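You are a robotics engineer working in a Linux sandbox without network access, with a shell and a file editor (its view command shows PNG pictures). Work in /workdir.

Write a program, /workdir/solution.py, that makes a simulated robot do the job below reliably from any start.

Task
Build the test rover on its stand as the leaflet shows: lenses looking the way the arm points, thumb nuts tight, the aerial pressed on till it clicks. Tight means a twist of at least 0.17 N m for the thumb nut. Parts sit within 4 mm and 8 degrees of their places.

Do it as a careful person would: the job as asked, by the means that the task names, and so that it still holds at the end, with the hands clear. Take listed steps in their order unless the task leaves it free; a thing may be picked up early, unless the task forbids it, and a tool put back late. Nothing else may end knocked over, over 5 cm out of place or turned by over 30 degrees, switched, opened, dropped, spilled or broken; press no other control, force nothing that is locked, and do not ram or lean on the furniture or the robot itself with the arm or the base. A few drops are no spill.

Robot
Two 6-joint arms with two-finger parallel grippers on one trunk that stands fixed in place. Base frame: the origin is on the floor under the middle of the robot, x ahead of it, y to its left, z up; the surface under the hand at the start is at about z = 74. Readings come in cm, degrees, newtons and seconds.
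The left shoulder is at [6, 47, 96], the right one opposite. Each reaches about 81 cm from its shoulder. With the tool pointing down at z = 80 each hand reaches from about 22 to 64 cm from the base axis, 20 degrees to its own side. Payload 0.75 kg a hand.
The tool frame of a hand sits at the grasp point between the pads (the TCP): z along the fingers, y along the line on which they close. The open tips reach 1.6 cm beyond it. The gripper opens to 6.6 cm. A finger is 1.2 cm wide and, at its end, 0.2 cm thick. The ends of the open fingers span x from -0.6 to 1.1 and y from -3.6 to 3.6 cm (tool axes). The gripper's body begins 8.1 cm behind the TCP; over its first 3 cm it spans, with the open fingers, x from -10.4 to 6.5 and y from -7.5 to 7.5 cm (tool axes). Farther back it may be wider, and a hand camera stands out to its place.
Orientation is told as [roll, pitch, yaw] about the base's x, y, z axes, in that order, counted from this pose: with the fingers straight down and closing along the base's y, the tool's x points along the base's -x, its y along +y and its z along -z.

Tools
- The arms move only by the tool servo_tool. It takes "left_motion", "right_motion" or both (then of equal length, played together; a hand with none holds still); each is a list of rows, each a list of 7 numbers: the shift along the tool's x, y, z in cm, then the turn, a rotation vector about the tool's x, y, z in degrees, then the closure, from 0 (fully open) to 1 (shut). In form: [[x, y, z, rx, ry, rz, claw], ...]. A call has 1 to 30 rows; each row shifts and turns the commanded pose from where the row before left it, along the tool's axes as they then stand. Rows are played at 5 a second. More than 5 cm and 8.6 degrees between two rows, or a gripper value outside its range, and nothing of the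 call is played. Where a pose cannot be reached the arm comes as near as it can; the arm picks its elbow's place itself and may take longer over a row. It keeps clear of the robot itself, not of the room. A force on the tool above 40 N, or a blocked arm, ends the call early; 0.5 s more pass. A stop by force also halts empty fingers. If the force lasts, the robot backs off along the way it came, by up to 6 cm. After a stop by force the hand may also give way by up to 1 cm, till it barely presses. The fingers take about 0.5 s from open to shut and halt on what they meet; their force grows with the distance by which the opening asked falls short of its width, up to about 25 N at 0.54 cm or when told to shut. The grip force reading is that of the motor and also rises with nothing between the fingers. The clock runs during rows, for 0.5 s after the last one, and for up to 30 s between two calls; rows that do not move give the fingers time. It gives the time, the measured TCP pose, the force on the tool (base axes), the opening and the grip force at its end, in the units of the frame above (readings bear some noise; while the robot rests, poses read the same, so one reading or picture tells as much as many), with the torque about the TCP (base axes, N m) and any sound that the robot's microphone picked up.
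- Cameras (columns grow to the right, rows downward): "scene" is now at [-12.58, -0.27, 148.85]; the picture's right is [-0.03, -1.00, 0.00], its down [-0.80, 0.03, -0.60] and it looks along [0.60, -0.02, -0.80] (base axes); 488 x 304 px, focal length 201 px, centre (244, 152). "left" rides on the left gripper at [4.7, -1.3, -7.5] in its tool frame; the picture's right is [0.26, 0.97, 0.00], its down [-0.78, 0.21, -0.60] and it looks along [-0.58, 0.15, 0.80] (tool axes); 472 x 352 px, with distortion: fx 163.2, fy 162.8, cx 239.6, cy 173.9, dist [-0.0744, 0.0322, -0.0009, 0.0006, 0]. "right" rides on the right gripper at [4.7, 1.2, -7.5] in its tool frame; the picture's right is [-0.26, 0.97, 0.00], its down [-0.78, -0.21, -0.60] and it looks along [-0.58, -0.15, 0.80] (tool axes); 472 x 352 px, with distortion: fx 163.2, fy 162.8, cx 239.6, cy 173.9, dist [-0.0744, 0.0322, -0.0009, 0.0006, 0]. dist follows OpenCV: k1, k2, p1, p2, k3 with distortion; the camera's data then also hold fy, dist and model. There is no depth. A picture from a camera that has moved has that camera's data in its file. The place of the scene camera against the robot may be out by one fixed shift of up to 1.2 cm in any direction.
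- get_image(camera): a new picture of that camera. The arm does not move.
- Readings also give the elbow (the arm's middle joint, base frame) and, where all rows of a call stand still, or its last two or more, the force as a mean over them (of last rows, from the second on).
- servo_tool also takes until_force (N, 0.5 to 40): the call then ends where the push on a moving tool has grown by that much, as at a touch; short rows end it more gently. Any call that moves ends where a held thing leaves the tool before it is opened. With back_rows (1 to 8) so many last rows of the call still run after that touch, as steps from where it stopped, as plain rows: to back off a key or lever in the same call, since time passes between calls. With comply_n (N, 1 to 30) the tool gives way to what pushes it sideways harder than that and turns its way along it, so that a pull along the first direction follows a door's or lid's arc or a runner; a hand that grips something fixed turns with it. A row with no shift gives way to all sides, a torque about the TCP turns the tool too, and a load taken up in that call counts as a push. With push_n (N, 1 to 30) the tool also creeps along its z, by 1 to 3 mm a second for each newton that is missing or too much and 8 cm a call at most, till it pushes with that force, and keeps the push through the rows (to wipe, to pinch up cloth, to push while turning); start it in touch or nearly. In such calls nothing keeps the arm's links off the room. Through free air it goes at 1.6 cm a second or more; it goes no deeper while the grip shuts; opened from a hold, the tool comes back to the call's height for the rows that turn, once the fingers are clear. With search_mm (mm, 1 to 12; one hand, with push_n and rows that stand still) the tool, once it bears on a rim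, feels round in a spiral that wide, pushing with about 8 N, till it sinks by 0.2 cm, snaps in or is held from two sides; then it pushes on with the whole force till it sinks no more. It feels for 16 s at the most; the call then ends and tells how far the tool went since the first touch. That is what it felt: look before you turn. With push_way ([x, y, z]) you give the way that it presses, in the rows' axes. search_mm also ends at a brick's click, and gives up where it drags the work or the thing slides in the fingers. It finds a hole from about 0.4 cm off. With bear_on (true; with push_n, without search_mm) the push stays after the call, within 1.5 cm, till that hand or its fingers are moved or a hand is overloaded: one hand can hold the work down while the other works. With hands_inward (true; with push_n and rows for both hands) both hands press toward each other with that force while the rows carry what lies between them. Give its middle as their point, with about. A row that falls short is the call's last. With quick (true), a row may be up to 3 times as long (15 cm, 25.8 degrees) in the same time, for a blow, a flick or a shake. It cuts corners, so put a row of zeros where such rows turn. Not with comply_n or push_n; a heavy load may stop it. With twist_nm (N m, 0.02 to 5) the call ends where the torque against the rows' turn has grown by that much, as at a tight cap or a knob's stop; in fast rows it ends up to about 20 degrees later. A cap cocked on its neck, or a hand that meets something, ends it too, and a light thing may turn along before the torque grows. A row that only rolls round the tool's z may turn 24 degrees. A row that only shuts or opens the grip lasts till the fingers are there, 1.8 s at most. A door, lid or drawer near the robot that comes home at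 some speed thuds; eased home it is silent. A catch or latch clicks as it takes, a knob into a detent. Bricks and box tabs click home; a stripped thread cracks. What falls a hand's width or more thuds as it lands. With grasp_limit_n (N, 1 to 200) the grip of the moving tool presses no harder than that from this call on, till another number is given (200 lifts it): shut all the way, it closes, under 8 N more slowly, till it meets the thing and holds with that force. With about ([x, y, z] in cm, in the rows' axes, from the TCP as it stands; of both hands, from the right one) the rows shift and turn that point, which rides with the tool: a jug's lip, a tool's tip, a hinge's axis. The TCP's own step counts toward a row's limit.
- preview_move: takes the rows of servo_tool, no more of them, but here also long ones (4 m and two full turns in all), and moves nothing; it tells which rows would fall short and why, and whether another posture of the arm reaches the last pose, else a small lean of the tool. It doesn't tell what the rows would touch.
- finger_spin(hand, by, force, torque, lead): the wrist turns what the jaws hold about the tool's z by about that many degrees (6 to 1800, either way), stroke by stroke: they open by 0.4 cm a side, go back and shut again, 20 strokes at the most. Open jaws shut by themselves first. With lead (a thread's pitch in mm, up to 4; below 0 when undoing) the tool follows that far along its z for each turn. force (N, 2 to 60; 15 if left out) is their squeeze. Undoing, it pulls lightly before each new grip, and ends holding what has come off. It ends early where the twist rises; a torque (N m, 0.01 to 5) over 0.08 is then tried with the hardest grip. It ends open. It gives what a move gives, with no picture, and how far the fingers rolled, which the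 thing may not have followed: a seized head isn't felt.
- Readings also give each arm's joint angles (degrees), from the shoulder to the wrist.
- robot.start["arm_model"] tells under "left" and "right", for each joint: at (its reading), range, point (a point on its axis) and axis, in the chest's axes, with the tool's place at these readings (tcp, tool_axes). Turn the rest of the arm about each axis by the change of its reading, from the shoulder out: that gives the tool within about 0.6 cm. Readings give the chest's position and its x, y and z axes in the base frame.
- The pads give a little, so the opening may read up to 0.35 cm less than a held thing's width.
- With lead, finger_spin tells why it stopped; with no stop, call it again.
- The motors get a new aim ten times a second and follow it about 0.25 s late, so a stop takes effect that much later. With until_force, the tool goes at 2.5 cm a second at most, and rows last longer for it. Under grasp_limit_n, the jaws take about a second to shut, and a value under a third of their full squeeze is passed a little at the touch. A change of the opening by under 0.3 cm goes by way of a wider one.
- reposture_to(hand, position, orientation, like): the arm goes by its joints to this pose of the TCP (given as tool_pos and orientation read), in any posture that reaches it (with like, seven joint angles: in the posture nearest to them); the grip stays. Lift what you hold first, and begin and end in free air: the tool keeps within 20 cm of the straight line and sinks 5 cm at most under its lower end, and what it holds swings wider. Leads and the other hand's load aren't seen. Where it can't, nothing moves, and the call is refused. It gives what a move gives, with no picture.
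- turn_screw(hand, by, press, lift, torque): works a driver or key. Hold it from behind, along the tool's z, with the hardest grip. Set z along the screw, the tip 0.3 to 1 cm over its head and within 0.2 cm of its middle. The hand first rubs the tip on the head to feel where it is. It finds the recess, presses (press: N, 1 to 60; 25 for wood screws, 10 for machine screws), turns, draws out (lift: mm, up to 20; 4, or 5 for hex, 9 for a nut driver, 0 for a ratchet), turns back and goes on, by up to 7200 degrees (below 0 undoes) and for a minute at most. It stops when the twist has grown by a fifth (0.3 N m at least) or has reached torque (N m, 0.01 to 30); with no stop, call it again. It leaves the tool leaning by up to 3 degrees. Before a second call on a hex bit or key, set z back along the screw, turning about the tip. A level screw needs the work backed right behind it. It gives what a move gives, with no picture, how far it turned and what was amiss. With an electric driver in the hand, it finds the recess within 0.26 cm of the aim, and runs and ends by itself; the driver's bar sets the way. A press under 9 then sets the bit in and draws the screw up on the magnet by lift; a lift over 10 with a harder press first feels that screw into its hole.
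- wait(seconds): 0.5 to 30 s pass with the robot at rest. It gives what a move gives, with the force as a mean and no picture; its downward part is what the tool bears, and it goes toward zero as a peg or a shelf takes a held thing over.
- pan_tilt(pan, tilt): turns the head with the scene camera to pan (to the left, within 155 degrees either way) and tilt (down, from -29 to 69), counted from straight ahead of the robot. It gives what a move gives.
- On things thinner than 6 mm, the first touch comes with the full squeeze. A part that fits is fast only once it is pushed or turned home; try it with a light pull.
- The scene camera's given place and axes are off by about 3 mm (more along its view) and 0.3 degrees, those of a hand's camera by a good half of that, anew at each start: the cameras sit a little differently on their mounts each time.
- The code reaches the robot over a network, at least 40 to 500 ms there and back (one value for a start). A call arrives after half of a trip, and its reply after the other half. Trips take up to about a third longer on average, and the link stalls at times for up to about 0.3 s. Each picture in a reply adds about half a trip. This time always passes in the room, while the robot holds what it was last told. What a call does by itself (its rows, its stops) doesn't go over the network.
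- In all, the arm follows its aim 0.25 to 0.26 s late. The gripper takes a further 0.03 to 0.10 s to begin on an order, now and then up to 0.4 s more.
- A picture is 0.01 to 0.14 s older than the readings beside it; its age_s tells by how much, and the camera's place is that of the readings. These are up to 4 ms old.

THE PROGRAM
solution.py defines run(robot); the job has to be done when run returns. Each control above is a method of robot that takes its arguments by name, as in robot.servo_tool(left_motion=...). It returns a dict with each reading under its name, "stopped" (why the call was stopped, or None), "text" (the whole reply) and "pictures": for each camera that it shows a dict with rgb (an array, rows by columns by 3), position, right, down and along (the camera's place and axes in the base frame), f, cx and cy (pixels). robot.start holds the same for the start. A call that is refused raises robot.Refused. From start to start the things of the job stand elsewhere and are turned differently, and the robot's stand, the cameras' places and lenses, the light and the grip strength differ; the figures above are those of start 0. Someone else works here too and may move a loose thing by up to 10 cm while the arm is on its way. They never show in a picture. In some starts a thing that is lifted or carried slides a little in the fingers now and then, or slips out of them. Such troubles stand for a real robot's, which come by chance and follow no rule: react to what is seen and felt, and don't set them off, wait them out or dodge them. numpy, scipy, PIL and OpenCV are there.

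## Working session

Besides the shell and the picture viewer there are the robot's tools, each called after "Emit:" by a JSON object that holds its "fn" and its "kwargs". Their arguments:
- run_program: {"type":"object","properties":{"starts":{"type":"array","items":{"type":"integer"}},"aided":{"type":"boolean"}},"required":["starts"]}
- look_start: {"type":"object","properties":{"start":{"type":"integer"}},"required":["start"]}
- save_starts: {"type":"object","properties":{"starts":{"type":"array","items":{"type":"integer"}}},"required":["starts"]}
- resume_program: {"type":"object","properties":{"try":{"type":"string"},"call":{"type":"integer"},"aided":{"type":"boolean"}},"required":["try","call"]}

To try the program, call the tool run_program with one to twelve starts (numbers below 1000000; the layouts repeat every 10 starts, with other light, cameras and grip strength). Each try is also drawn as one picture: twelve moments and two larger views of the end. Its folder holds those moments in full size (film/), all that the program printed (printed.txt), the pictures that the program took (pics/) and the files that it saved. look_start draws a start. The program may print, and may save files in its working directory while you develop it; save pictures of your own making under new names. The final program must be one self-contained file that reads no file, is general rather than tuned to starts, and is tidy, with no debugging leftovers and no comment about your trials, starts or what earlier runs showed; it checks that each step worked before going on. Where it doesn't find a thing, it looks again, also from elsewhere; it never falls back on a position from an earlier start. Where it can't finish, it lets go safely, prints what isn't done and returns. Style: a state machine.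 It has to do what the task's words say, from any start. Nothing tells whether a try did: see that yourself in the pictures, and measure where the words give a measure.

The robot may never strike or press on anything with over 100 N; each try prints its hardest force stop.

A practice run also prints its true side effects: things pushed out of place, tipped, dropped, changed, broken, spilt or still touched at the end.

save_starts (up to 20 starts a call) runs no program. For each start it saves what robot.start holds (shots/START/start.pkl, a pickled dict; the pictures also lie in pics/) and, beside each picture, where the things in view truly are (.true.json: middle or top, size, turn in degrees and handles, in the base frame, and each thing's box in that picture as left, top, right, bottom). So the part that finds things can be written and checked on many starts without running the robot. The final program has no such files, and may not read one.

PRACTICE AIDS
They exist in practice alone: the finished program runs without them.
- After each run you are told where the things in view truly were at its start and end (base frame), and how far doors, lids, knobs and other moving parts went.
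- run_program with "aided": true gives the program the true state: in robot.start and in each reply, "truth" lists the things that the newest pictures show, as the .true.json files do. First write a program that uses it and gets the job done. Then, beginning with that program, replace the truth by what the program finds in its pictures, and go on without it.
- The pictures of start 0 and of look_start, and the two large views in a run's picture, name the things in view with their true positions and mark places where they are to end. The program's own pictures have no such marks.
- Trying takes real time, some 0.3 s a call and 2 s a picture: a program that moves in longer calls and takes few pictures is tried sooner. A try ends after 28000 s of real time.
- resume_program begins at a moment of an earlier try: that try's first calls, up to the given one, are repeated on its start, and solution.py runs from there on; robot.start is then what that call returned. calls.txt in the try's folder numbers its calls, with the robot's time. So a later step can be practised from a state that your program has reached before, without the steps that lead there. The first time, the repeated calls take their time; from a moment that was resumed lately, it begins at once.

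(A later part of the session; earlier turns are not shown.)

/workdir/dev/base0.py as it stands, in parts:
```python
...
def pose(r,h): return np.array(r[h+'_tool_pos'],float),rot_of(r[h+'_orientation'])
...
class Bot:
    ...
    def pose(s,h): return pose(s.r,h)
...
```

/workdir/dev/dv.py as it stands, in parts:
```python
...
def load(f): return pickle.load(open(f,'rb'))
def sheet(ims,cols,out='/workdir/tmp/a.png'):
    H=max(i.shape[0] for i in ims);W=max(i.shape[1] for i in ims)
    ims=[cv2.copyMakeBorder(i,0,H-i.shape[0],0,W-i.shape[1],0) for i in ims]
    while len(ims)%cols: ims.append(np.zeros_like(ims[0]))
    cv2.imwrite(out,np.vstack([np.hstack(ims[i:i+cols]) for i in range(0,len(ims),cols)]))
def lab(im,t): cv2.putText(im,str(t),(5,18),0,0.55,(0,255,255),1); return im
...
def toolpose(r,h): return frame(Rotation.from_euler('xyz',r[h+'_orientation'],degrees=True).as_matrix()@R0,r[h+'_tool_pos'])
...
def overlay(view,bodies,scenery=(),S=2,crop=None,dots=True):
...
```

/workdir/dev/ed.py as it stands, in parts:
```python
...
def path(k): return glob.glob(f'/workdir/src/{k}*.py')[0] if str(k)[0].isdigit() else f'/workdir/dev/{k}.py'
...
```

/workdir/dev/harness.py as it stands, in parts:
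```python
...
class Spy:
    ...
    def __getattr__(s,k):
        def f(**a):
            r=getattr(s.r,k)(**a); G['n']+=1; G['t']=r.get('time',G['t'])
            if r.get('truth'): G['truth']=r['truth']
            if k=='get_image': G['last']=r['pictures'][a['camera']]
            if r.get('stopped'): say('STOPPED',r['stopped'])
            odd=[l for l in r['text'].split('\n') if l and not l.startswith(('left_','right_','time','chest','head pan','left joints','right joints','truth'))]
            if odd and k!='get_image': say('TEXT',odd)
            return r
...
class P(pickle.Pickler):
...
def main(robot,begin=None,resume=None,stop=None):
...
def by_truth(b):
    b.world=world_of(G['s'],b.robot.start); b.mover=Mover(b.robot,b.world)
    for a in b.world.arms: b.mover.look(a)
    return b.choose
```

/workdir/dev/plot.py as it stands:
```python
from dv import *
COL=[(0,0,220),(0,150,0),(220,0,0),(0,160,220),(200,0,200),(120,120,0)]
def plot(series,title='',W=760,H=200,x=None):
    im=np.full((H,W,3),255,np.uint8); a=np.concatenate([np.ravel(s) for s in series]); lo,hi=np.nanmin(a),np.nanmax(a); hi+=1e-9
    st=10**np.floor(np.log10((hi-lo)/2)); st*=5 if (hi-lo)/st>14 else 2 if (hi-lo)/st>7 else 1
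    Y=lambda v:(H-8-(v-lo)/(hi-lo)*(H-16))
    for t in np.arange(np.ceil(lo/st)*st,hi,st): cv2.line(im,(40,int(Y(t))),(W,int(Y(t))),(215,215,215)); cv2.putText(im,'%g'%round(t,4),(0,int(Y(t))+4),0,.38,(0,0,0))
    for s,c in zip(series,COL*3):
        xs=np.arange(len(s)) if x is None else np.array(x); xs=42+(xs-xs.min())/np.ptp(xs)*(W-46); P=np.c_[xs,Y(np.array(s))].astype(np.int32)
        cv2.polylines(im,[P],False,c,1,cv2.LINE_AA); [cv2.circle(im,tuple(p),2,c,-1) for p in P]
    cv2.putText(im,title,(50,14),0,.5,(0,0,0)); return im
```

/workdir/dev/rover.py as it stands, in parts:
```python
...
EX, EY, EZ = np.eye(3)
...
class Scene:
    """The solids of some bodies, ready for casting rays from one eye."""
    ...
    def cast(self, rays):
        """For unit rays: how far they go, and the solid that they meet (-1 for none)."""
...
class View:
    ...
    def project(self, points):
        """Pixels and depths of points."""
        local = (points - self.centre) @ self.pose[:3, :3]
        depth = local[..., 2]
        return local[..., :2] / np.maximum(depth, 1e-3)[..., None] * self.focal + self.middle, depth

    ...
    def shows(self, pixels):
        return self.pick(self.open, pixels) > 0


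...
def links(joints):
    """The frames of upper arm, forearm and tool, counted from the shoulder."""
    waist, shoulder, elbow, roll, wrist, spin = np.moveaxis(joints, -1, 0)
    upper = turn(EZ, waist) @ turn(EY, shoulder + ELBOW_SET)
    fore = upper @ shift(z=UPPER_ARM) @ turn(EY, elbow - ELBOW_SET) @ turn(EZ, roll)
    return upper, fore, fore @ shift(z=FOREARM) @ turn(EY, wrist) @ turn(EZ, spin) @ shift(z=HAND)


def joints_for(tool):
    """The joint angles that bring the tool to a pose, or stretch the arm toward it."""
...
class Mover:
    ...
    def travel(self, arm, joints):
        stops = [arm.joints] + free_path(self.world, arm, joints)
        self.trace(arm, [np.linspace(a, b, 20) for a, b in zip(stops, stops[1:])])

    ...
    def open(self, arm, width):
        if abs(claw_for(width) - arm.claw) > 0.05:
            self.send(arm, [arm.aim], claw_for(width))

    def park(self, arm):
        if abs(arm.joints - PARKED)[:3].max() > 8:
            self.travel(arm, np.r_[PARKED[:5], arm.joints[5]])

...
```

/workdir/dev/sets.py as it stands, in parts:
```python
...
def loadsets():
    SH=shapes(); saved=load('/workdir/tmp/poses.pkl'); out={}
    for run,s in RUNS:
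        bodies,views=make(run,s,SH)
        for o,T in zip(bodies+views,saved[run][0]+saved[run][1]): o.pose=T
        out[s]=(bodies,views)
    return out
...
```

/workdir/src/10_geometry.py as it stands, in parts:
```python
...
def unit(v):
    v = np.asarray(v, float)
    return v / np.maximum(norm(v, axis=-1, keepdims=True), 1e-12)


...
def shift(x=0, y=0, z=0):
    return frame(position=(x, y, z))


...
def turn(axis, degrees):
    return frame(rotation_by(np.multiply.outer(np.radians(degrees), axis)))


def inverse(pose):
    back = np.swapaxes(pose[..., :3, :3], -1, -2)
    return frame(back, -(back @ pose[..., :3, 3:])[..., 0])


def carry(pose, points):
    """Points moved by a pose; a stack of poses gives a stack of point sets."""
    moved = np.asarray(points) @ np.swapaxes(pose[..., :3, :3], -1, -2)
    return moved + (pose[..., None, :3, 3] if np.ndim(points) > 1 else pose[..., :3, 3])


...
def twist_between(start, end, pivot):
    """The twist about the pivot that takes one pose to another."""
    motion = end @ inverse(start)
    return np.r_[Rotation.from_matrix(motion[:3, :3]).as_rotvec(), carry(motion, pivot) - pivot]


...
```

```bash
cd /workdir; sed -i "s/'right joints','truth')/'right joints','truth','stops so far','stopped in')/" dev/harness.py; cat > dev/lg <<'E'
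#!/bin/bash
# lg run from to
d=$(ls -d /workdir/runs/${1%%s*}*start${1##*s} | tail -1)
awk -v a=$2 -v b=$3 '{n=substr($1,2)+0} /^\[/ && n>=a && n<=b' $d/printed.txt | sed -E 's/^\[([0-9]+) [0-9]+s [0-9]+s\]/\1/; s/ +/ /g; s/\[ /[/g; s/ \]/]/g; s/([ [-])0\.([0-9])/\1.\2/g' | cut -c1-${4:-170}
E
chmod +x dev/lg; dev/lg 015s1 17 71
```

```text
17 look 7 left .91 cam .2 .08 .90/255 moved [-.1 .1 .1 -.05 .04 -.05] est-true [.13 .1 -.03] yaw -90/-90 tilt 1/1
18 nudge l err [-.6 -.5 .3 .21 -.18 .34] F[-3 1 -1] M[.16 .18 .02] seat[-.6 -.5 .3 .17 -.14 2.15]
19 nudge l err [-0. .3 -.2 -.22 .04 -.18] F[0 -1 0] M[.09 .15 .07] seat[-0. .3 -.2 -.21 .04 1.27]
20 nudge l err [.2 -.1 .1 0. .11 -.16] F[-5 4 -3] M[.07 .23 -.07] seat[.2 -.1 .1 -0. .1 1.29]
21 nudge l err [.1 -.1 .2 .03 .08 -.12] F[-2 2 -3] M[.15 .16 -.05] seat[.1 -.1 .2 .02 .08 1.34]
22 nudge l err [-0. .3 .1 -.11 .01 -.1] F[-5 3 -4] M[.1 .06 .05] seat[-0. .3 .1 -.1 .01 1.35]
23 nudge l err [.1 -.2 .2 .07 .07 -.08] F[-3 2 -2] M[.09 .26 -.01] seat[.1 -.2 .2 .06 .06 1.37]
24 nudge l err [-.2 .1 -.2 -.08 -.12 0.] F[1 0 -3] M[.07 .11 .02] seat[-.2 .1 -.2 -.08 -.11 1.45]
25 slide l err [-.2 -0. .4 .03 .18 .22] F[-5 3 2] M[.23 .13 -.04] seat[-.2 -0. .4 .05 .21 .63]
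26 slide l err [-.5 -.3 .4 .16 .02 .85] F[-8 7 8] M[.34 .28 .03] seat[-.5 -.3 .4 .2 .03 .1]
27 look 8 left .92 cam .0 .06 .91/259 moved [.4 .1 0. -.05 -.01 -.01] est-true [.09 .08 -.06] yaw -90/-90 tilt 0/0
30 slide l err [-0. .6 -.1 -.09 .14 -.21] F[7 -6 -1] M[-.03 -.03 .13] seat[-0. -.2 .4 .04 .03 .11]
31 look 9 left .91 cam .2 .09 .92/395 moved [-.1 .2 .1 -.03 .02 .1] est-true [.06 .1 .14] yaw -90/-90 tilt 0/0
31 SEATED? chassis [-.1 -0. .5 -.01 .05 .21]
31 CHOOSE chassis (-.44, -.48)
31 PLAN wheel leg (0, -5.53)
31 route .6 (0.1s) [('left', 2.15, 'SEAT', 'tilt 15')]
31 PICK wheel leg (0, -5.53)
33 travel left [-22 43 57 -11 73 -120] dq [.08 -.25 .2 -.5 -.37 -.04]
34 look 10 left .66 cam .2 .17 .24/129 moved [.1 .1 .6 -0. .06 0.] est-true [-6.31 -2.03 2.4] yaw -153/11 tilt 0/108
35 slide l err [-.1 -.1 -.2 -.03 -.08 .02] F[-1 1 2] M[.03 .08 -.09] 
36 look 11 left .65 cam .1 .05 .22/124 moved [-.2 .1 .3 -0. -0. -0.] est-true [-6.31 -2.04 2.4] yaw -153/11 tilt 0/108
37 slide l err [-0. 0. -.1 .04 -.14 .16] F[-9 4 0] M[.05 .07 -.14] 
38 nudge l err [.1 -.3 -0. .15 -.08 .15] F[1 -1 1] M[-.04 -.05 -.03] 
39 nudge l err [.3 .3 .1 -.11 -.01 -.08] F[5 -2 1] M[-.01 -.05 -.04] 
40 TROUBLE the grip missed
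42 slide l err [-.2 .2 -.2 .06 .12 -.13] F[0 0 -4] M[-.07 -.06 .02] 
42 CHOOSE wheel leg (0, -5.53)
42 PLAN wheel leg (-7.8, -5.53)
42 route .6 (0.1s) [('left', 2.15, 'SEAT', 'tilt 15')]
42 PICK wheel leg (-7.8, -5.53)
45 travel left [-18 23 90 13 55 141] dq [-.24 -.52 .58 .17 -.61 -.17]
46 look 12 left .75 cam .1 .08 .91/110 moved [-0. .1 .1 -.02 -.01 -0.] est-true [.07 .02 0.] yaw -90/-90 tilt 1/0
47 slide l err [-.2 -.2 -.2 .02 -.06 .09] F[-6 2 1] M[-.03 .05 .12] 
48 look 13 left .75 cam .1 .03 .89/105 moved [-0. .1 .1 -.01 0. -.01] est-true [.06 .02 -.01] yaw -90/-90 tilt 1/0
49 slide l err [.1 .2 -.5 -0. -.04 .04] F[-6 0 1] M[-.02 .09 0.] 
51 slide l err [-.1 .5 -.1 -.2 -.05 -.44] F[0 -1 -5] M[-.04 -.06 .01] 
52 look 14 left .74 cam .1 .04 .93/61 moved [.5 -.7 1.1 .16 .11 -.13] est-true [.13 -.02 -.06] yaw -89/-89 tilt 1/1
52 PLAN wheel leg (-7.8, -5.53)
52 route .3 (0.0s) [('left', 2.07, 'SEAT', 'tilt 14')]
52 FIT wheel leg (-7.8, -5.53)
53 travel left [-48 35 69 15 70 114] dq [.15 .17 -.74 .73 .75 -.36]
54 look 15 left .91 cam .3 .29 .85/57 moved [-.8 .7 .1 -.11 .16 .11] est-true [.12 -.01 -.07] yaw -89/-89 tilt 0/0
55 slide l err [-.1 -.2 -.1 -.07 -.03 .03] F[1 -1 2] M[.05 .06 -.07] seat[-.1 -.2 -.1 -.08 -.04 3.14]
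56 look 16 left .88 cam .1 .02 .87/54 moved [0. -.1 -.1 0. -.02 -.01] est-true [.09 -.04 -.14] yaw -90/-90 tilt 0/0
57 nudge l err [-0. -.5 -0. .04 -.08 .04] F[0 -1 2] M[.1 .12 -.05] seat[-0. -.5 -0. -.01 -.08 2.74]
58 nudge l err [.2 -.2 .1 -.04 -.06 .07] F[-3 2 0] M[-.06 -.07 .04] seat[.2 -.2 .1 -.05 -.08 2.42]
59 nudge l err [.3 .2 0. -.13 -.02 .06] F[-5 5 -1] M[-.05 -.1 .07] seat[.3 .2 0. -.11 -.04 2.41]
60 nudge l err [-.1 -.2 -.1 .07 -.2 .15] F[0 1 -1] M[.01 .07 .03] seat[-.1 -.2 -.1 .05 -.19 2.5]
61 nudge l err [-.1 -.1 .1 .13 -.02 .14] F[0 -1 0] M[.02 -.04 0.] seat[-.1 -.1 .1 .12 -.01 2.49]
62 nudge l err [-.1 -0. 0. .1 -.03 .12] F[0 -1 0] M[.1 0. .1] seat[-.1 -0. 0. .1 -.02 2.47]
63 nudge l err [-.1 -0. 0. .1 -.04 .11] F[1 -1 -1] M[.05 .02 .07] seat[-.1 -0. 0. .1 -.03 2.46]
64 slide l err [-.3 -.5 -0. .09 -.14 .53] F[-1 1 5] M[.1 0. -.06] seat[-.3 -.5 -0. .08 -.14 1.87]
65 wiggle (0.3,) F[-2 2 2] M[-.12 -.15 -.05] seat[-.2 -.3 -.3 -.11 -.24 1.35]
66 slide l err [-.5 -.4 -.3 -.37 -.57 .63] F[-6 2 9] M[.06 0. 0.] seat[-.5 -.4 -.3 -.37 -.6 -.14]
67 look 17 left .81 cam .1 .06 .40/59 moved [-.7 -.6 -.7 -.02 -.1 .08] est-true [-1.21 -.48 -1.36] yaw -91/-86 tilt 2/31
70 slide l err [-0. .2 -.3 .09 -.1 -.18] F[1 0 -3] M[-.07 -.09 .04] seat[-1.1 -1. -.5 -.6 -.8 -.03]
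71 look 18 left .80 cam .0 .07 .16/105 moved [.2 .8 -2.9 -.04 .12 .04] est-true [2.84 -1.37 2.48] yaw -93/-104 tilt 1/90
71 SEATED? wheel leg [-.8 -.2 -3.4 -.66 -.79 -.02]
71 CHOOSE wheel leg (-7.8, -5.53)
71 PLAN wheel leg (7.8, -5.53)
71 route 1.2 (0.0s) [('left', 2.15, 'SEAT', 'tilt 30')]
71 PICK wheel leg (7.8, -5.53)
```

```bash
cd /workdir; python3 - <<'E'
import pickle,numpy as np
np.set_printoptions(precision=2,suppress=True,linewidth=200,floatmode='fixed',sign=' ')
for i in range(1,11):
    d=pickle.load(open('runs/015_start1/p%03d.pkl'%i,'rb')); print(i,[(t['centre'],t['tilt']) for t in d['truth'] if t['name']=='wheel leg' and t['centre'][1]<24],[t['centre'] for t in d['truth'] if 'chassis' in t['name']])
for m in pickle.load(open('/workdir/runs/015_start1/moves.pkl','rb')):
    if 55<=m['n']<=63 or 17<=m['n']<=24: print(m['n'],m['by'][:5],len(m['aims']),'da',m['aims'][-1]-m['a0'],'dq',m['q']-m['q0'],'a-q',m['aims'][-1]-m['q'])
E
python3 dev/see.py 015_start1 15 16 17 18 S=1.6
```

```text
1 [([58.4, 19.6, 79.8], 0)] [[42.0, 35.0, 78.1]]
2 [([58.4, 19.6, 79.8], 0)] [[42.0, 35.0, 78.1]]
3 [([58.4, 19.6, 79.8], 0)] [[42.0, 35.0, 78.1]]
4 [([58.4, 19.6, 79.8], 0)] [[42.0, 35.0, 78.1]]
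5 [([64.7, 21.6, 77.4], 108)] [[41.7, 35.1, 80.8]]
6 [([64.7, 21.6, 77.4], 108)] [[55.7, 3.0, 85.7]]
7 [([64.7, 21.6, 77.4], 108)] [[55.4, 2.8, 84.7]]
8 [([64.7, 21.6, 77.4], 108)] [[55.5, 2.5, 82.7]]
9 [([64.7, 21.6, 77.4], 108)] [[55.5, 2.5, 82.6]]
10 [([64.7, 21.6, 77.4], 108)] [[55.5, 2.5, 82.6]]
18 nudge 1 da [-0.25  0.31 -0.58 -0.53 -1.04  0.99] dq [-0.22  0.26  0.13 -0.76 -1.65  1.09] a-q [-0.14 -0.65  0.53 -0.81 -0.77  1.01]
19 nudge 1 da [ 0.28  0.53  0.61  0.50  0.56 -0.19] dq [-0.01  0.45  0.49 -0.03  0.22  0.37] a-q [ 0.15 -0.57  0.65 -0.28 -0.43  0.45]
20 nudge 1 da [ 0.11 -0.81 -0.76 -0.17 -0.68 -0.16] dq [-0.00  0.07 -0.20  0.47 -0.22 -0.41] a-q [ 0.26 -1.45  0.09 -0.92 -0.89  0.70]
21 nudge 1 da [-0.17  0.07  0.03 -0.23  0.39  0.08] dq [ 0.00 -0.01 -0.03 -0.08 -0.05 -0.06] a-q [ 0.09 -1.38  0.15 -1.08 -0.46  0.84]
22 nudge 1 da [ 0.00  0.11 -0.10 -0.13  0.20  0.13] dq [-0.01  0.03 -0.11 -0.25  0.36  0.01] a-q [ 0.10 -1.30  0.16 -0.96 -0.61  0.96]
23 nudge 1 da [ 0.10  0.06 -0.05  0.40 -0.33  0.07] dq [ 0.01 -0.01  0.00  0.29 -0.33  0.02] a-q [ 0.18 -1.23  0.11 -0.86 -0.61  1.00]
24 nudge 1 da [-0.16 -0.12  0.29 -0.45  0.46  0.05] dq [-0.02  0.06 -0.18 -0.48  0.35  0.38] a-q [ 0.04 -1.41  0.58 -0.83 -0.50  0.67]
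55 trace 4 da [-1.13  2.14  3.77  0.81 -5.07 -1.35] dq [-0.58  1.77  3.41  0.88 -5.23 -1.36] a-q [-0.15 -0.30  0.87 -0.19 -0.53 -0.18]
57 nudge 1 da [ 0.32  0.51 -0.12  0.49 -0.18 -0.58] dq [ 0.17  0.28  0.37  0.22 -0.72 -0.32] a-q [ 0.19 -0.16  0.56  0.05 -0.07 -0.29]
58 nudge 1 da [ 0.04  0.31 -0.23 -0.44 -0.09  0.61] dq [ 0.00  0.41 -0.19 -0.16  0.18  0.02] a-q [ 0.23 -0.26  0.51 -0.24 -0.33  0.31]
59 nudge 1 da [ 0.14 -0.65 -0.11 -0.18 -0.11  0.31] dq [ 0.05 -0.00 -0.10 -0.25  0.35  0.28] a-q [ 0.32 -0.90  0.49 -0.17 -0.79  0.34]
60 nudge 1 da [ 0.12  0.05  0.02  0.08 -0.40 -0.19] dq [ 0.02  0.03 -0.11  0.09 -0.51 -0.00] a-q [ 0.43 -0.88  0.62 -0.18 -0.68  0.15]
61 nudge 1 da [ 0.07 -0.11  0.25 -0.05  0.34 -0.17] dq [ 0.18 -0.02  0.02 -0.06  0.14  0.01] a-q [ 0.31 -0.97  0.85 -0.17 -0.48 -0.03]
62 nudge 1 da [-0.28  0.05  0.13 -0.20 -0.25  0.47] dq [ 0.01 -0.03  0.05 -0.11 -0.01  0.15] a-q [ 0.02 -0.89  0.92 -0.27 -0.71  0.29]
63 nudge 1 da [-0.06 -0.01  0.12 -0.06 -0.11 -0.36] dq [-0.01  0.02 -0.02  0.00 -0.00 -0.01] a-q [-0.04 -0.92  1.07 -0.33 -0.82 -0.07]
```

View /workdir/tmp/a.png

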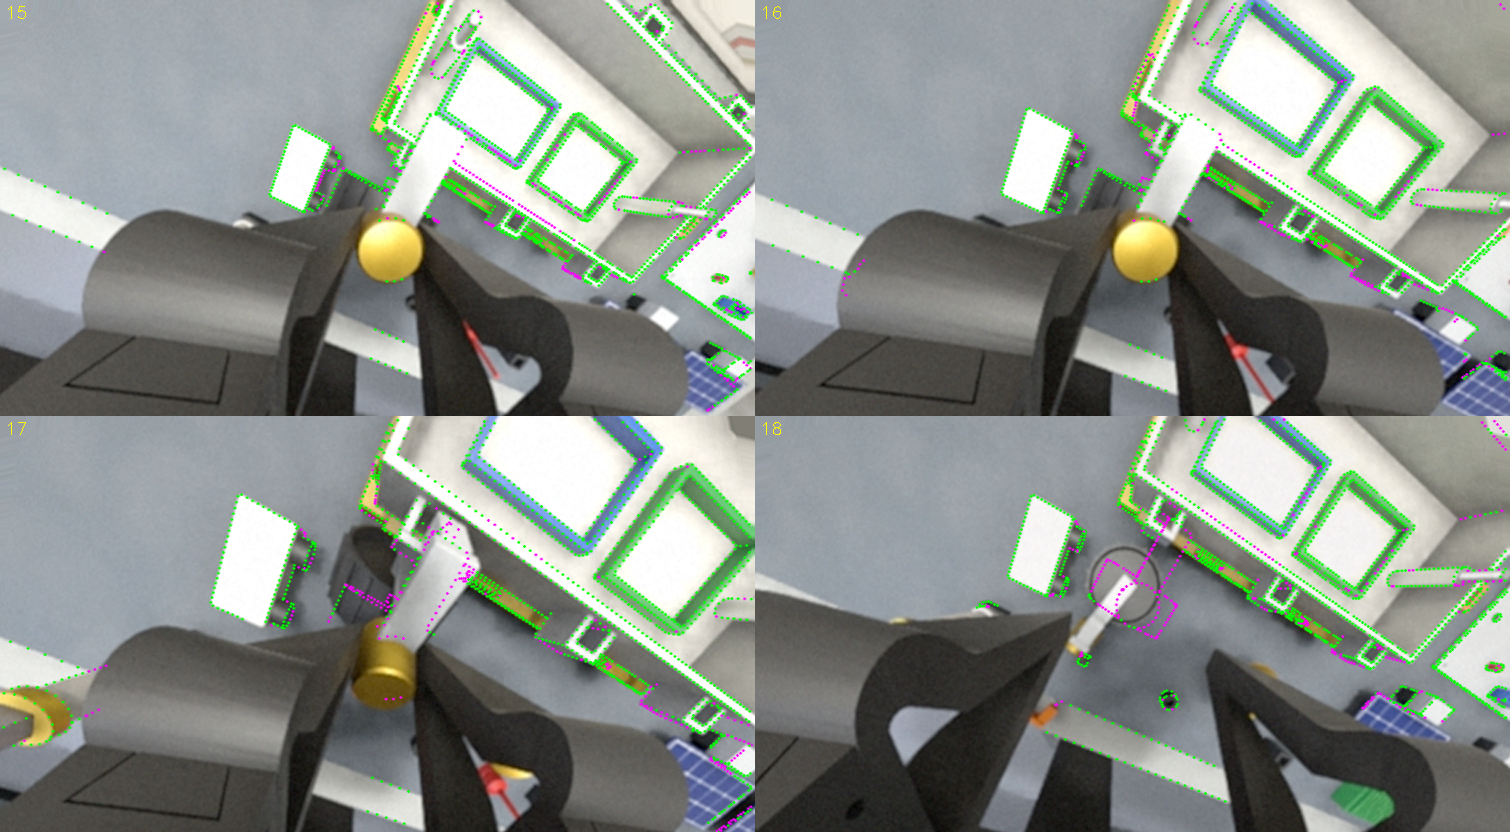

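```bash
cd /workdir; cp solution.py tmp/sol_full.py; cat > solution.py <<'E'
import sys; sys.path.insert(0,'/workdir/dev')
from harness import *
def test(b):
    by_truth(b); w,m=b.world,b.mover; rng=np.random.default_rng(G['s']); log=[]; P={}
    for a in w.arms: m.park(a)
    for a,sg,r in zip(w.arms,(-1,1),(48,58)):
        T=turn(EZ,sg*20)@shift(r,0,0)@turn(EY,160)@turn(EZ,rng.uniform(-90,90))
        m.travel(a,joints_for(T)); P[a.side]=links(a.aim)[2]
    def go(tag,j,d,n=1,rest=0):
        rows={}
        for h in P:
            rows[h+'_motion']=R=[]
            for k in range(n):
                T=links(joints_for(P[h])+np.eye(6)[j]*d/n)[2]; t=twist_between(np.eye(4),inverse(P[h])@T,np.zeros(3)); P[h]=T
                R.append(np.r_[t[3:],np.degrees(t[:3]),0].tolist())
            R+=[[0]*7]*rest
        r=b.robot.servo_tool(**rows); log.append((tag,d,dict(P),{k:v for k,v in r.items() if k not in('pictures','text')}))
    for i in range(4): go('rest',0,0,10)
    for i in range(14): go('spin1',5,1)
    for i in range(3): go('rest',0,0)
    for i in range(10): go('spin.1',5,.1)
    for i in range(8): go('spin1+rest',5,1,1,3)
    for i in range(6): go('spin8',5,-8)
    for i in range(3): go('rest',0,0)
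    for j in (4,3):
        for s in(1,-1):
            for i in range(14): go('ramp%d'%j,j,.12*s)
        for i in range(5): go('alt%d'%j,j,.8); go('alt%d'%j,j,0); go('alt%d'%j,j,-.8); go('alt%d'%j,j,0)
    for j in (1,2):
        for i in range(5): go('alt%d'%j,j,-.5); go('alt%d'%j,j,.5)
    pickle.dump(log,open('log.pkl','wb')); return lambda:None
def run(robot): main(robot,test)
E
```

```text
(no output)
```

Emit:
{"fn": "run_program", "kwargs": {"starts": [1]}}

```text
start 1: the program ran to its end; ended at 165 s after 170 calls; force stops 0; side effects: none; picture: runs/016_start1/film.png
truly, at the start (base frame, cm): rover chassis middle [42.0, 35.0, 78.1], turned -90.0 degrees; wheel leg middle [56.8, 43.7, 80.4], turned -90.0 degrees; wheel leg middle [56.8, 35.7, 80.4], turned -90.0 degrees; wheel leg middle [58.4, 19.6, 79.8], turned -154.0 degrees; wheel leg middle [63.2, 43.7, 80.4], turned 90.0 degrees; wheel leg middle [63.2, 35.7, 80.4], turned 90.0 degrees; wheel leg middle [63.2, 27.7, 80.4], turned 90.0 degrees; rover battery middle [34.1, -34.8, 76.5], turned 20.0 degrees; rover computer middle [38.5, -25.3, 76.5], turned -90.0 degrees; rover deck middle [60.5, -30.3, 76.3], turned -90.0 degrees; solar wing middle [47.3, -20.8, 76.7], turned -90.0 degrees; solar wing middle [47.3, -35.3, 76.7], turned -90.0 degrees; camera mast middle [39.0, 19.7, 80.8], turned -90.0 degrees; camera head middle [45.6, 17.0, 76.7], turned -88.0 degrees; dish aerial middle [43.7, -1.5, 77.3], turned -88.0 degrees; coring arm middle [32.4, 15.9, 75.0], turned 61.0 degrees
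truly, at the end (base frame, cm): rover chassis middle [42.0, 35.0, 78.1], turned -90.0 degrees; wheel leg middle [56.8, 43.7, 80.4], turned -90.0 degrees; wheel leg middle [56.8, 35.7, 80.4], turned -90.0 degrees; wheel leg middle [58.4, 19.6, 79.8], turned -154.0 degrees; wheel leg middle [63.2, 43.7, 80.4], turned 90.0 degrees; wheel leg middle [63.2, 35.7, 80.4], turned 90.0 degrees; wheel leg middle [63.2, 27.7, 80.4], turned 90.0 degrees; rover battery middle [34.1, -34.8, 76.5], turned 20.0 degrees; rover computer middle [38.5, -25.3, 76.5], turned -90.0 degrees; rover deck middle [60.5, -30.3, 76.3], turned -90.0 degrees; solar wing middle [47.3, -20.8, 76.7], turned -90.0 degrees; solar wing middle [47.3, -35.3, 76.7], turned -90.0 degrees; camera mast middle [39.0, 19.7, 80.8], turned -90.0 degrees; camera head middle [45.6, 17.0, 76.7], turned -88.0 degrees; dish aerial middle [43.7, -1.5, 77.3], turned -88.0 degrees; coring arm middle [32.4, 15.9, 75.0], turned 61.0 degrees
```

```bash
cd /workdir; cat > /tmp/t.py <<'E'
import sys; sys.path.insert(0,'/workdir/dev')
from plot import *
ims=[]
for h in('left','right'):
    L=load(f'/workdir/runs/016_start1/log.pkl'); Si=inverse(shift(6,47 if h=='left' else -47,96)); E=[]
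    for tag,d,P,r in L:
        T=Si@toolpose(r,h); R=np.kron(np.eye(2),turn(EZ,-joints_for(T)[0])[:3,:3]); E.append(R@twist_between(P[h],T,P[h][:3,3])*[57.3,57.3,57.3,1,1,1])
    E=np.array(E); ims.append(plot([E[:,3],E[:,4],E[:,5]],f'{h} {joints_for(T).round()} red radial, green tang, blue z',W=1500,H=230))
    A=np.array([joints_for(l[2][h]) for l in L]); Q=np.array([l[3][h+'_joint angles'] for l in L])[:,[0,1,3,4,5,6]]; E=A-Q
    ims.append(plot([E[:,1],E[:,2],E[:,4],E[:,3]],f'a-q red shoulder, green elbow, blue wrist, orange roll',W=1500,H=230))
print([(i,l[0]) for i,l in enumerate(L) if l[0]!=L[i-1][0]],len(L))
sheet(ims,1)
E
python3 /tmp/t.py
```

```text
[(0, 'rest'), (4, 'spin1'), (18, 'rest'), (21, 'spin.1'), (31, 'spin1+rest'), (39, 'spin8'), (45, 'rest'), (48, 'ramp4'), (76, 'alt4'), (96, 'ramp3'), (124, 'alt3'), (144, 'alt1'), (154, 'alt2')] 164
```

View /workdir/tmp/a.png

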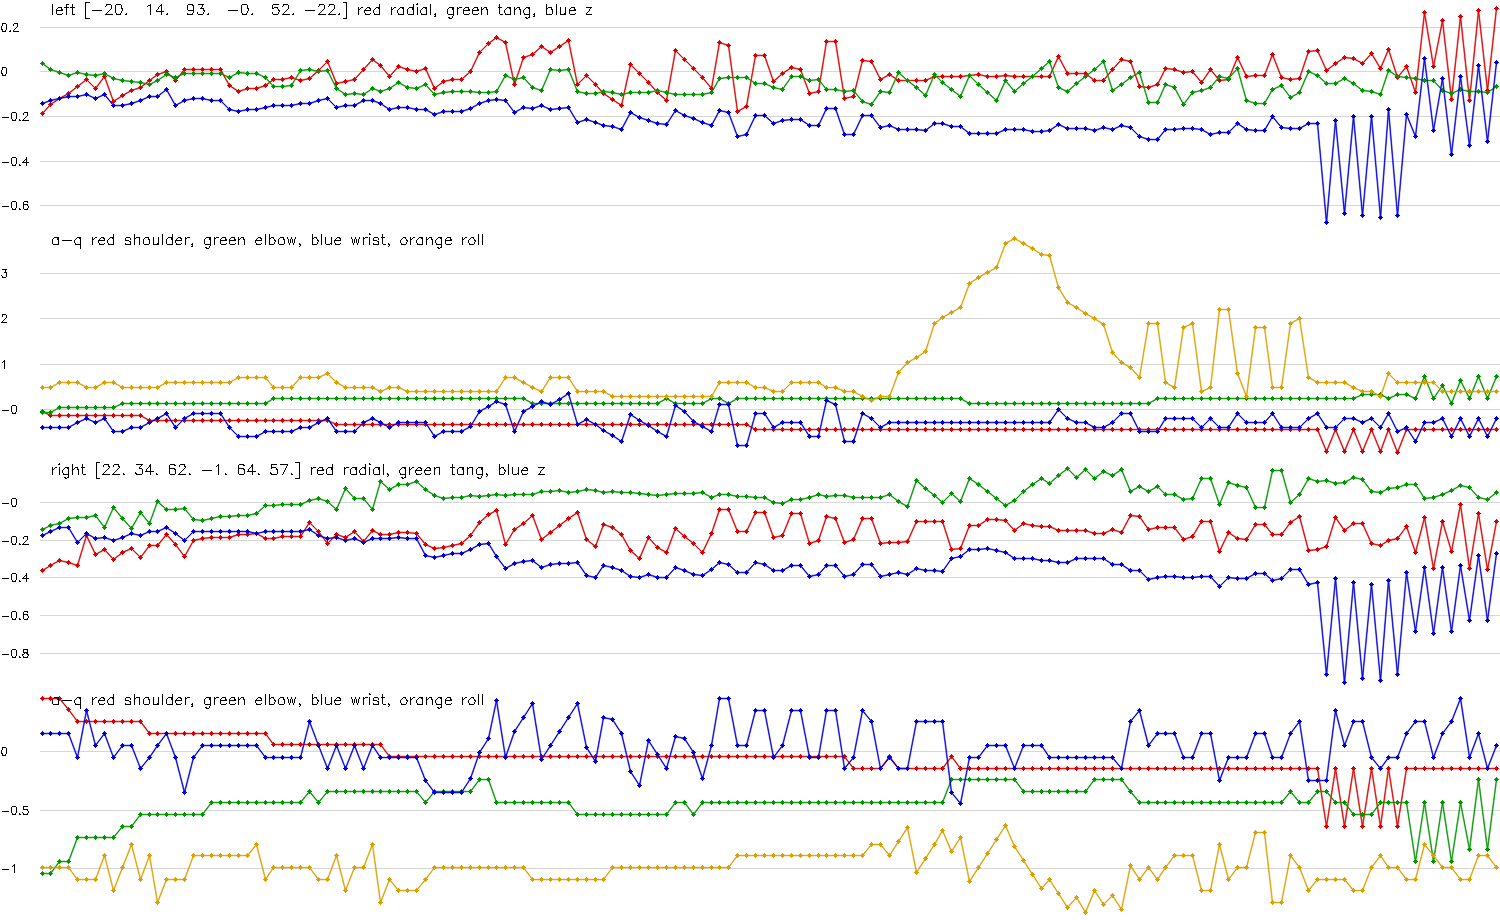

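```bash
cd /workdir; dev/lg 015s1 90 106 | grep -vE 'PLAN|CHOOSE'; dev/lg 015s1 129 133;  dev/lg 015s1 180 201 | grep -v nudge; cat > /tmp/t.py <<'E'
import sys; sys.path.insert(0,'/workdir/dev')
from sets import *
S=loadsets(); L=[]
for s,(bodies,views) in S.items():
    for b in bodies:
      if b.name in('leg','arm'):
        for v in views:
            X=carry(b.pose,[0,0,-1.5]); p,d=v.project(X); r=X-v.centre
            if d>0 and v.shows(p) and abs(unit(r)@b.pose[:3,2])<.75 and Scene(bodies,v.centre).cast(unit(r)[None])[0][0]>norm(r)-1: L.append((d,s,v,bodies,X))
L.sort(key=lambda x:x[0])
sheet([lab(overlay(v,b,S=6,crop=(X,2,300),dots=False),f'{s} {v.name[:3]} {d:.0f}') for d,s,v,b,X in L[:10]],5)
E
python3 /tmp/t.py
```

```text
90 nudge l err [-.7 0. 0. -.04 -.22 .06] F[0 -3 0] M[.02 .01 .07] seat[-.7 0. 0. -.03 -.16 2.41]
91 nudge l err [.4 -0. -.3 -.06 .2 -.45] F[4 -7 -1] M[.06 .14 .07] seat[.4 -0. -.3 -.06 .17 1.9]
92 nudge l err [-.3 .2 -0. -.03 -.03 -.07] F[0 1 -3] M[.1 .01 .05] seat[-.3 .2 -0. -.02 -0. 2.28]
93 slide l err [.2 -.3 0. .07 .13 .19] F[1 -1 1] M[.09 .1 .01] seat[.2 -.3 0. .07 .13 1.51]
94 slide l err [.3 -.7 -.1 .06 .13 .72] F[-3 6 7] M[.33 -.1 .15] seat[.3 -.7 -.1 .08 .13 -.03]
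95 look 24 left .79 cam .0 .05 .99/30 moved [-1.2 -1.2 -.1 .08 -.04 .05] est-true [.12 .11 -.04] yaw -90/-90 tilt 2/3
98 slide l err [.5 0. -.1 -.04 .19 -.24] F[7 -9 -1] M[-.07 -.01 -.09] seat[-.8 -1.8 -.4 -0. .02 .08]
99 look 25 left .82 cam .1 .07 .80/88 moved [-.7 .3 .2 -.07 -.04 -.06] est-true [.05 -.03 -.1] yaw -90/-90 tilt 2/3
99 SEATED? wheel leg [-1.6 -1.4 -.3 -.01 .02 .02]
99 route 3.2 (0.0s) [('left', 2.15, 'SEAT', 'tilt 45')]
99 PICK wheel leg (-7.8, 5.53)
100 travel left [-27 28 96 55 25 107] dq [.01 -.63 .67 -.46 -.84 -.21]
101 look 26 left .80 cam .2 .14 .83/101 moved [.1 .2 -.2 -.01 0. -0.] est-true [-.04 -.04 -.09] yaw 92/91 tilt 0/0
102 slide l err [.1 -.2 -.2 .06 -.22 .25] F[-6 3 2] M[-.1 .01 -.01] 
103 look 27 left .75 cam .1 .05 .81/124 moved [.1 0. -0. .01 -.01 -.01] est-true [-.04 -.05 -.1] yaw 92/91 tilt 0/0
104 slide l err [-.1 .2 .1 -.06 -.03 .03] F[-6 2 2] M[.02 0. .1] 
106 STOPPED stopped in row 6 (left hand): the held thing left the tool; the commanded pose is now the measured one
106 TEXT ['stopped in row 6 (left hand): the held thing left the tool; the commanded pose is now the measured one']
106 TROUBLE stopped in row 6 (left hand): the held thing left the tool; the commanded pose is now the measured one
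129 nudge l err [-.1 -.2 -.1 .06 -.03 -0.] F[-7 8 -1] M[-.01 -.11 -.03] seat[-.1 -.2 -.1 .05 -.02 2.35]
130 nudge l err [-.1 .1 .2 .03 -.01 -.02] F[-4 5 -1] M[-.11 -.16 -.02] seat[-.1 .1 .2 .04 0. 2.33]
131 slide l err [.1 -.3 -.2 .02 -.05 .11] F[1 0 1] M[.06 .11 .04] seat[.1 -.3 -.2 .02 -.03 1.39]
132 slide l err [-.4 -1.2 -.2 .22 -.13 1.03] F[-7 7 7] M[.01 .15 -.17] seat[-.4 -1.2 -.2 .26 -.13 .17]
133 look 34 left .70 cam .1 .03 .51/47 moved [.5 -.6 .2 -.07 .07 -.16] est-true [.32 -.06 .03] yaw 90/90 tilt 2/4
185 slide l err [-.3 -.2 -.4 -.17 -.04 .13] F[5 -5 -1] M[-.1 -.11 -.02] 
186 travel left [0 -25 100 0 100 15] dq [1.34 -.63 .03 -1.7 .04 .97]
187 look 50 right .59 cam .1 .06 .90/65 moved [-1.2 .9 .7 -.04 -.25 .06] est-true [.03 -.08 .02] yaw 49/49 tilt 88/89
187 PLAN wheel leg (7.8, 5.53)
187 route 3.1 (0.0s) [('right', 2.07, 'SEAT', 'tilt 46')]
187 FIT wheel leg (7.8, 5.53)
188 travel right [39 57 38 -13 39 10] dq [-.41 -.22 .43 .17 -.45 .02]
189 look 51 right .83 cam .7 .17 .87/103 moved [.2 .6 .3 -.07 -.1 -.04] est-true [.08 .03 -.06] yaw 90/91 tilt 1/1
190 slide r err [.2 .1 -.2 .07 .03 .01] F[2 1 2] M[-.12 .1 .01] seat[.2 .1 -.2 .07 .04 3.12]
191 look 52 right .85 cam .1 .06 .85/90 moved [-.1 -0. -.2 -.03 .04 -.03] est-true [.07 .05 -.07] yaw 90/91 tilt 0/0
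199 slide r err [-.1 .4 .1 -.12 .02 -.61] F[4 3 3] M[.04 .02 -.16] seat[-.1 .4 .1 -.13 .01 .72]
200 slide r err [.2 -.4 0. .15 .04 .47] F[-6 -5 9] M[.01 .22 .02] seat[.2 -.4 0. .16 .05 -.36]
201 look 53 right .83 cam .3 .06 .67/56 moved [-.1 1.6 .2 -.08 .03 -.04] est-true [.34 .14 -.32] yaw 90/91 tilt 1/5
```

View /workdir/tmp/a.png

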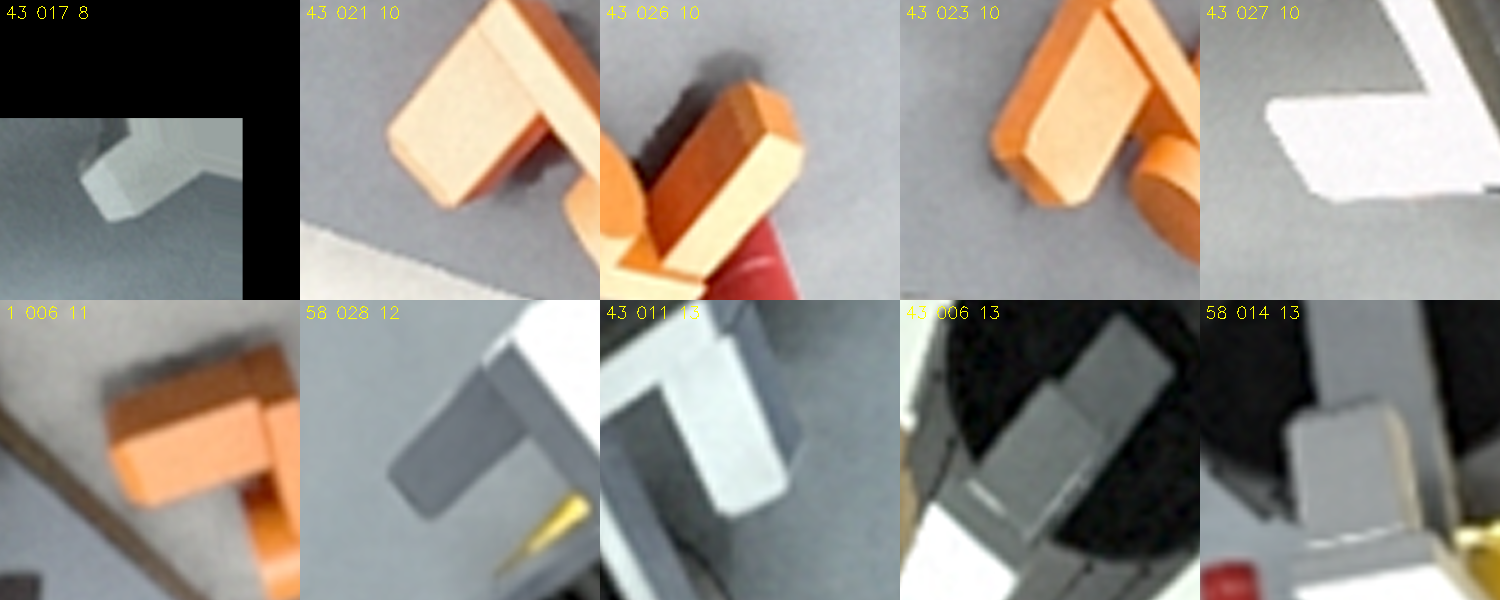

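```bash
cd /workdir; dev/lg 015s2 3 52 | grep -vE 'PLAN|CHOOSE|nudge'; python3 dev/see.py 015_start1 27 28 015_start2:3 4 6 7 S=1.1 n=3
```

```text
3 travel right [0 -25 100 0 100 56] dq [-1.66 -1.31 1.6 1.29 -.66 -.98]
5 travel left [0 11 132 -54 23 -86] dq [-.07 -.24 -.15 -.72 .55 .22]
6 look 3 left .84 cam .5 .50 .96/456 moved [-.1 -0. 0. -.01 -.02 .02] est-true [.04 .04 .09] yaw -132/-132 tilt 0/0
7 slide l err [.2 -.1 -.1 .02 .01 .05] F[-4 1 3] M[-.06 .06 -.01] 
8 look 4 left .86 cam .2 .02 .96/444 moved [-0. 0. 0. -0. -.01 .01] est-true [.03 .03 .1] yaw -132/-132 tilt 0/0
9 slide l err [-.4 -.9 .3 .48 -.19 .71] F[-2 0 10] M[-.18 .38 .01] 
14 TROUBLE the grip missed
16 slide l err [1.7 4. -1.5 -2.1 .47 -2.77] F[3 0 -4] M[.05 -.08 -.01] 
16 route 1.7 (0.0s) [('left', 2.15, 'SEAT', 'tilt 30')]
16 PICK wheel leg (-7.8, 5.53)
18 travel left [9 26 94 -34 51 -92] dq [.28 .04 .01 .68 .18 -.69]
19 look 5 left .84 cam .3 .11 .94/93 moved [.3 -0. -.3 -.01 -.03 .02] est-true [-.01 -0. .05] yaw -177/-177 tilt 0/0
20 slide l err [-0. .4 .3 -.2 .14 -.15] F[-4 0 2] M[-.01 .09 .02] 
21 look 6 left .85 cam .2 .06 .93/99 moved [.2 0. -.2 0. -.01 -0.] est-true [-.01 -.01 .04] yaw -177/-177 tilt 0/0
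22 slide l err [-0. .3 -.2 .03 -.03 -.18] F[-7 0 2] M[.03 -.04 .05] 
27 slide l err [-.1 .7 -.2 -.24 -.07 -.48] F[0 0 -5] M[-.01 -.07 -.03] 
28 look 7 left .81 cam .1 .04 .96/77 moved [1.8 -.8 3.6 .14 .02 -.03] est-true [.06 -.04 -.01] yaw -174/-174 tilt 2/1
28 route .6 (0.0s) [('left', 2.08, 'SEAT', 'tilt 31')]
28 FIT wheel leg (-7.8, 5.53)
29 STOPPED stopped in row 9 (left hand): the held thing left the tool; the commanded pose is now the measured one
29 TEXT ['heard: thud', 'stopped in row 9 (left hand): the held thing left the tool; the commanded pose is now the measured one']
29 TROUBLE stopped in row 9 (left hand): the held thing left the tool; the commanded pose is now the measured one
32 slide l err [.4 -.4 .2 -.24 .08 .34] F[4 1 0] M[.04 .06 -.03] 
33 look 8 left .68 cam .2 .18 .27/63 moved [-1. 1. -1.5 .15 -.09 -.03] est-true [-1.62 2.47 17.31] yaw -175/90 tilt 16/0
33 route 7.2 (0.0s) [('right', 2.15, 'SEAT', 'tilt 45')]
33 PICK wheel leg (-7.8, -5.53)
34 travel left [0 -25 100 0 100 -95] dq [.41 -.3 -.04 -.14 -.39 0.]
37 travel right [60 47 60 -33 37 -129] dq [1.57 1.14 -2.2 -.73 .91 -.03]
38 look 9 right .62 cam .5 .31 .21/102 moved [0. .1 -.4 -0. .04 .03] est-true [-7.31 .19 2.41] yaw 93/-13 tilt 0/107
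39 slide r err [.1 .1 -0. -.07 .05 -.05] F[-6 -9 1] M[.08 -.04 -.01] 
40 look 10 right .61 cam .1 .06 .19/116 moved [.3 -.1 .2 -0. .04 .02] est-true [-7.31 .23 2.44] yaw 93/-13 tilt 0/107
41 slide r err [-.2 -.2 -0. .03 .02 -.15] F[-7 -10 1] M[.08 -.03 .01] 
42 TROUBLE the grip missed
44 slide r err [-.4 .4 -.1 -.14 -.15 -.6] F[6 9 -2] M[-.1 .07 .05] 
44 route 6.2 (0.0s) [('left', 2.15, 'SEAT', 'tilt 45')]
44 PICK wheel leg (7.8, 5.53)
45 travel right [0 -25 100 0 100 -128] dq [-1.77 -1.35 1.68 1.36 -.8 -.99]
47 travel left [-23 40 75 -45 34 -109] dq [-.82 .35 -.33 1.61 .39 -1.29]
48 look 11 left .73 cam .3 .22 .06/99 moved [0. -0. 0. -0. 0. 0.] est-true [-.09 -8.45 -.63] yaw 166/90 tilt 0/0
49 slide l err [0. -.1 -.1 .1 .13 .05] F[-8 5 2] M[.02 .01 -.16] 
50 look 12 left .74 cam .0 .06 .08/120 moved [-0. -0. -.2 -.02 -0. .01] est-true [-.1 -8.46 -.62] yaw 165/90 tilt 0/0
51 slide l err [-.3 -.1 .2 -.04 .01 .14] F[-8 4 3] M[.06 -.03 .08] 
52 TROUBLE the grip missed
```

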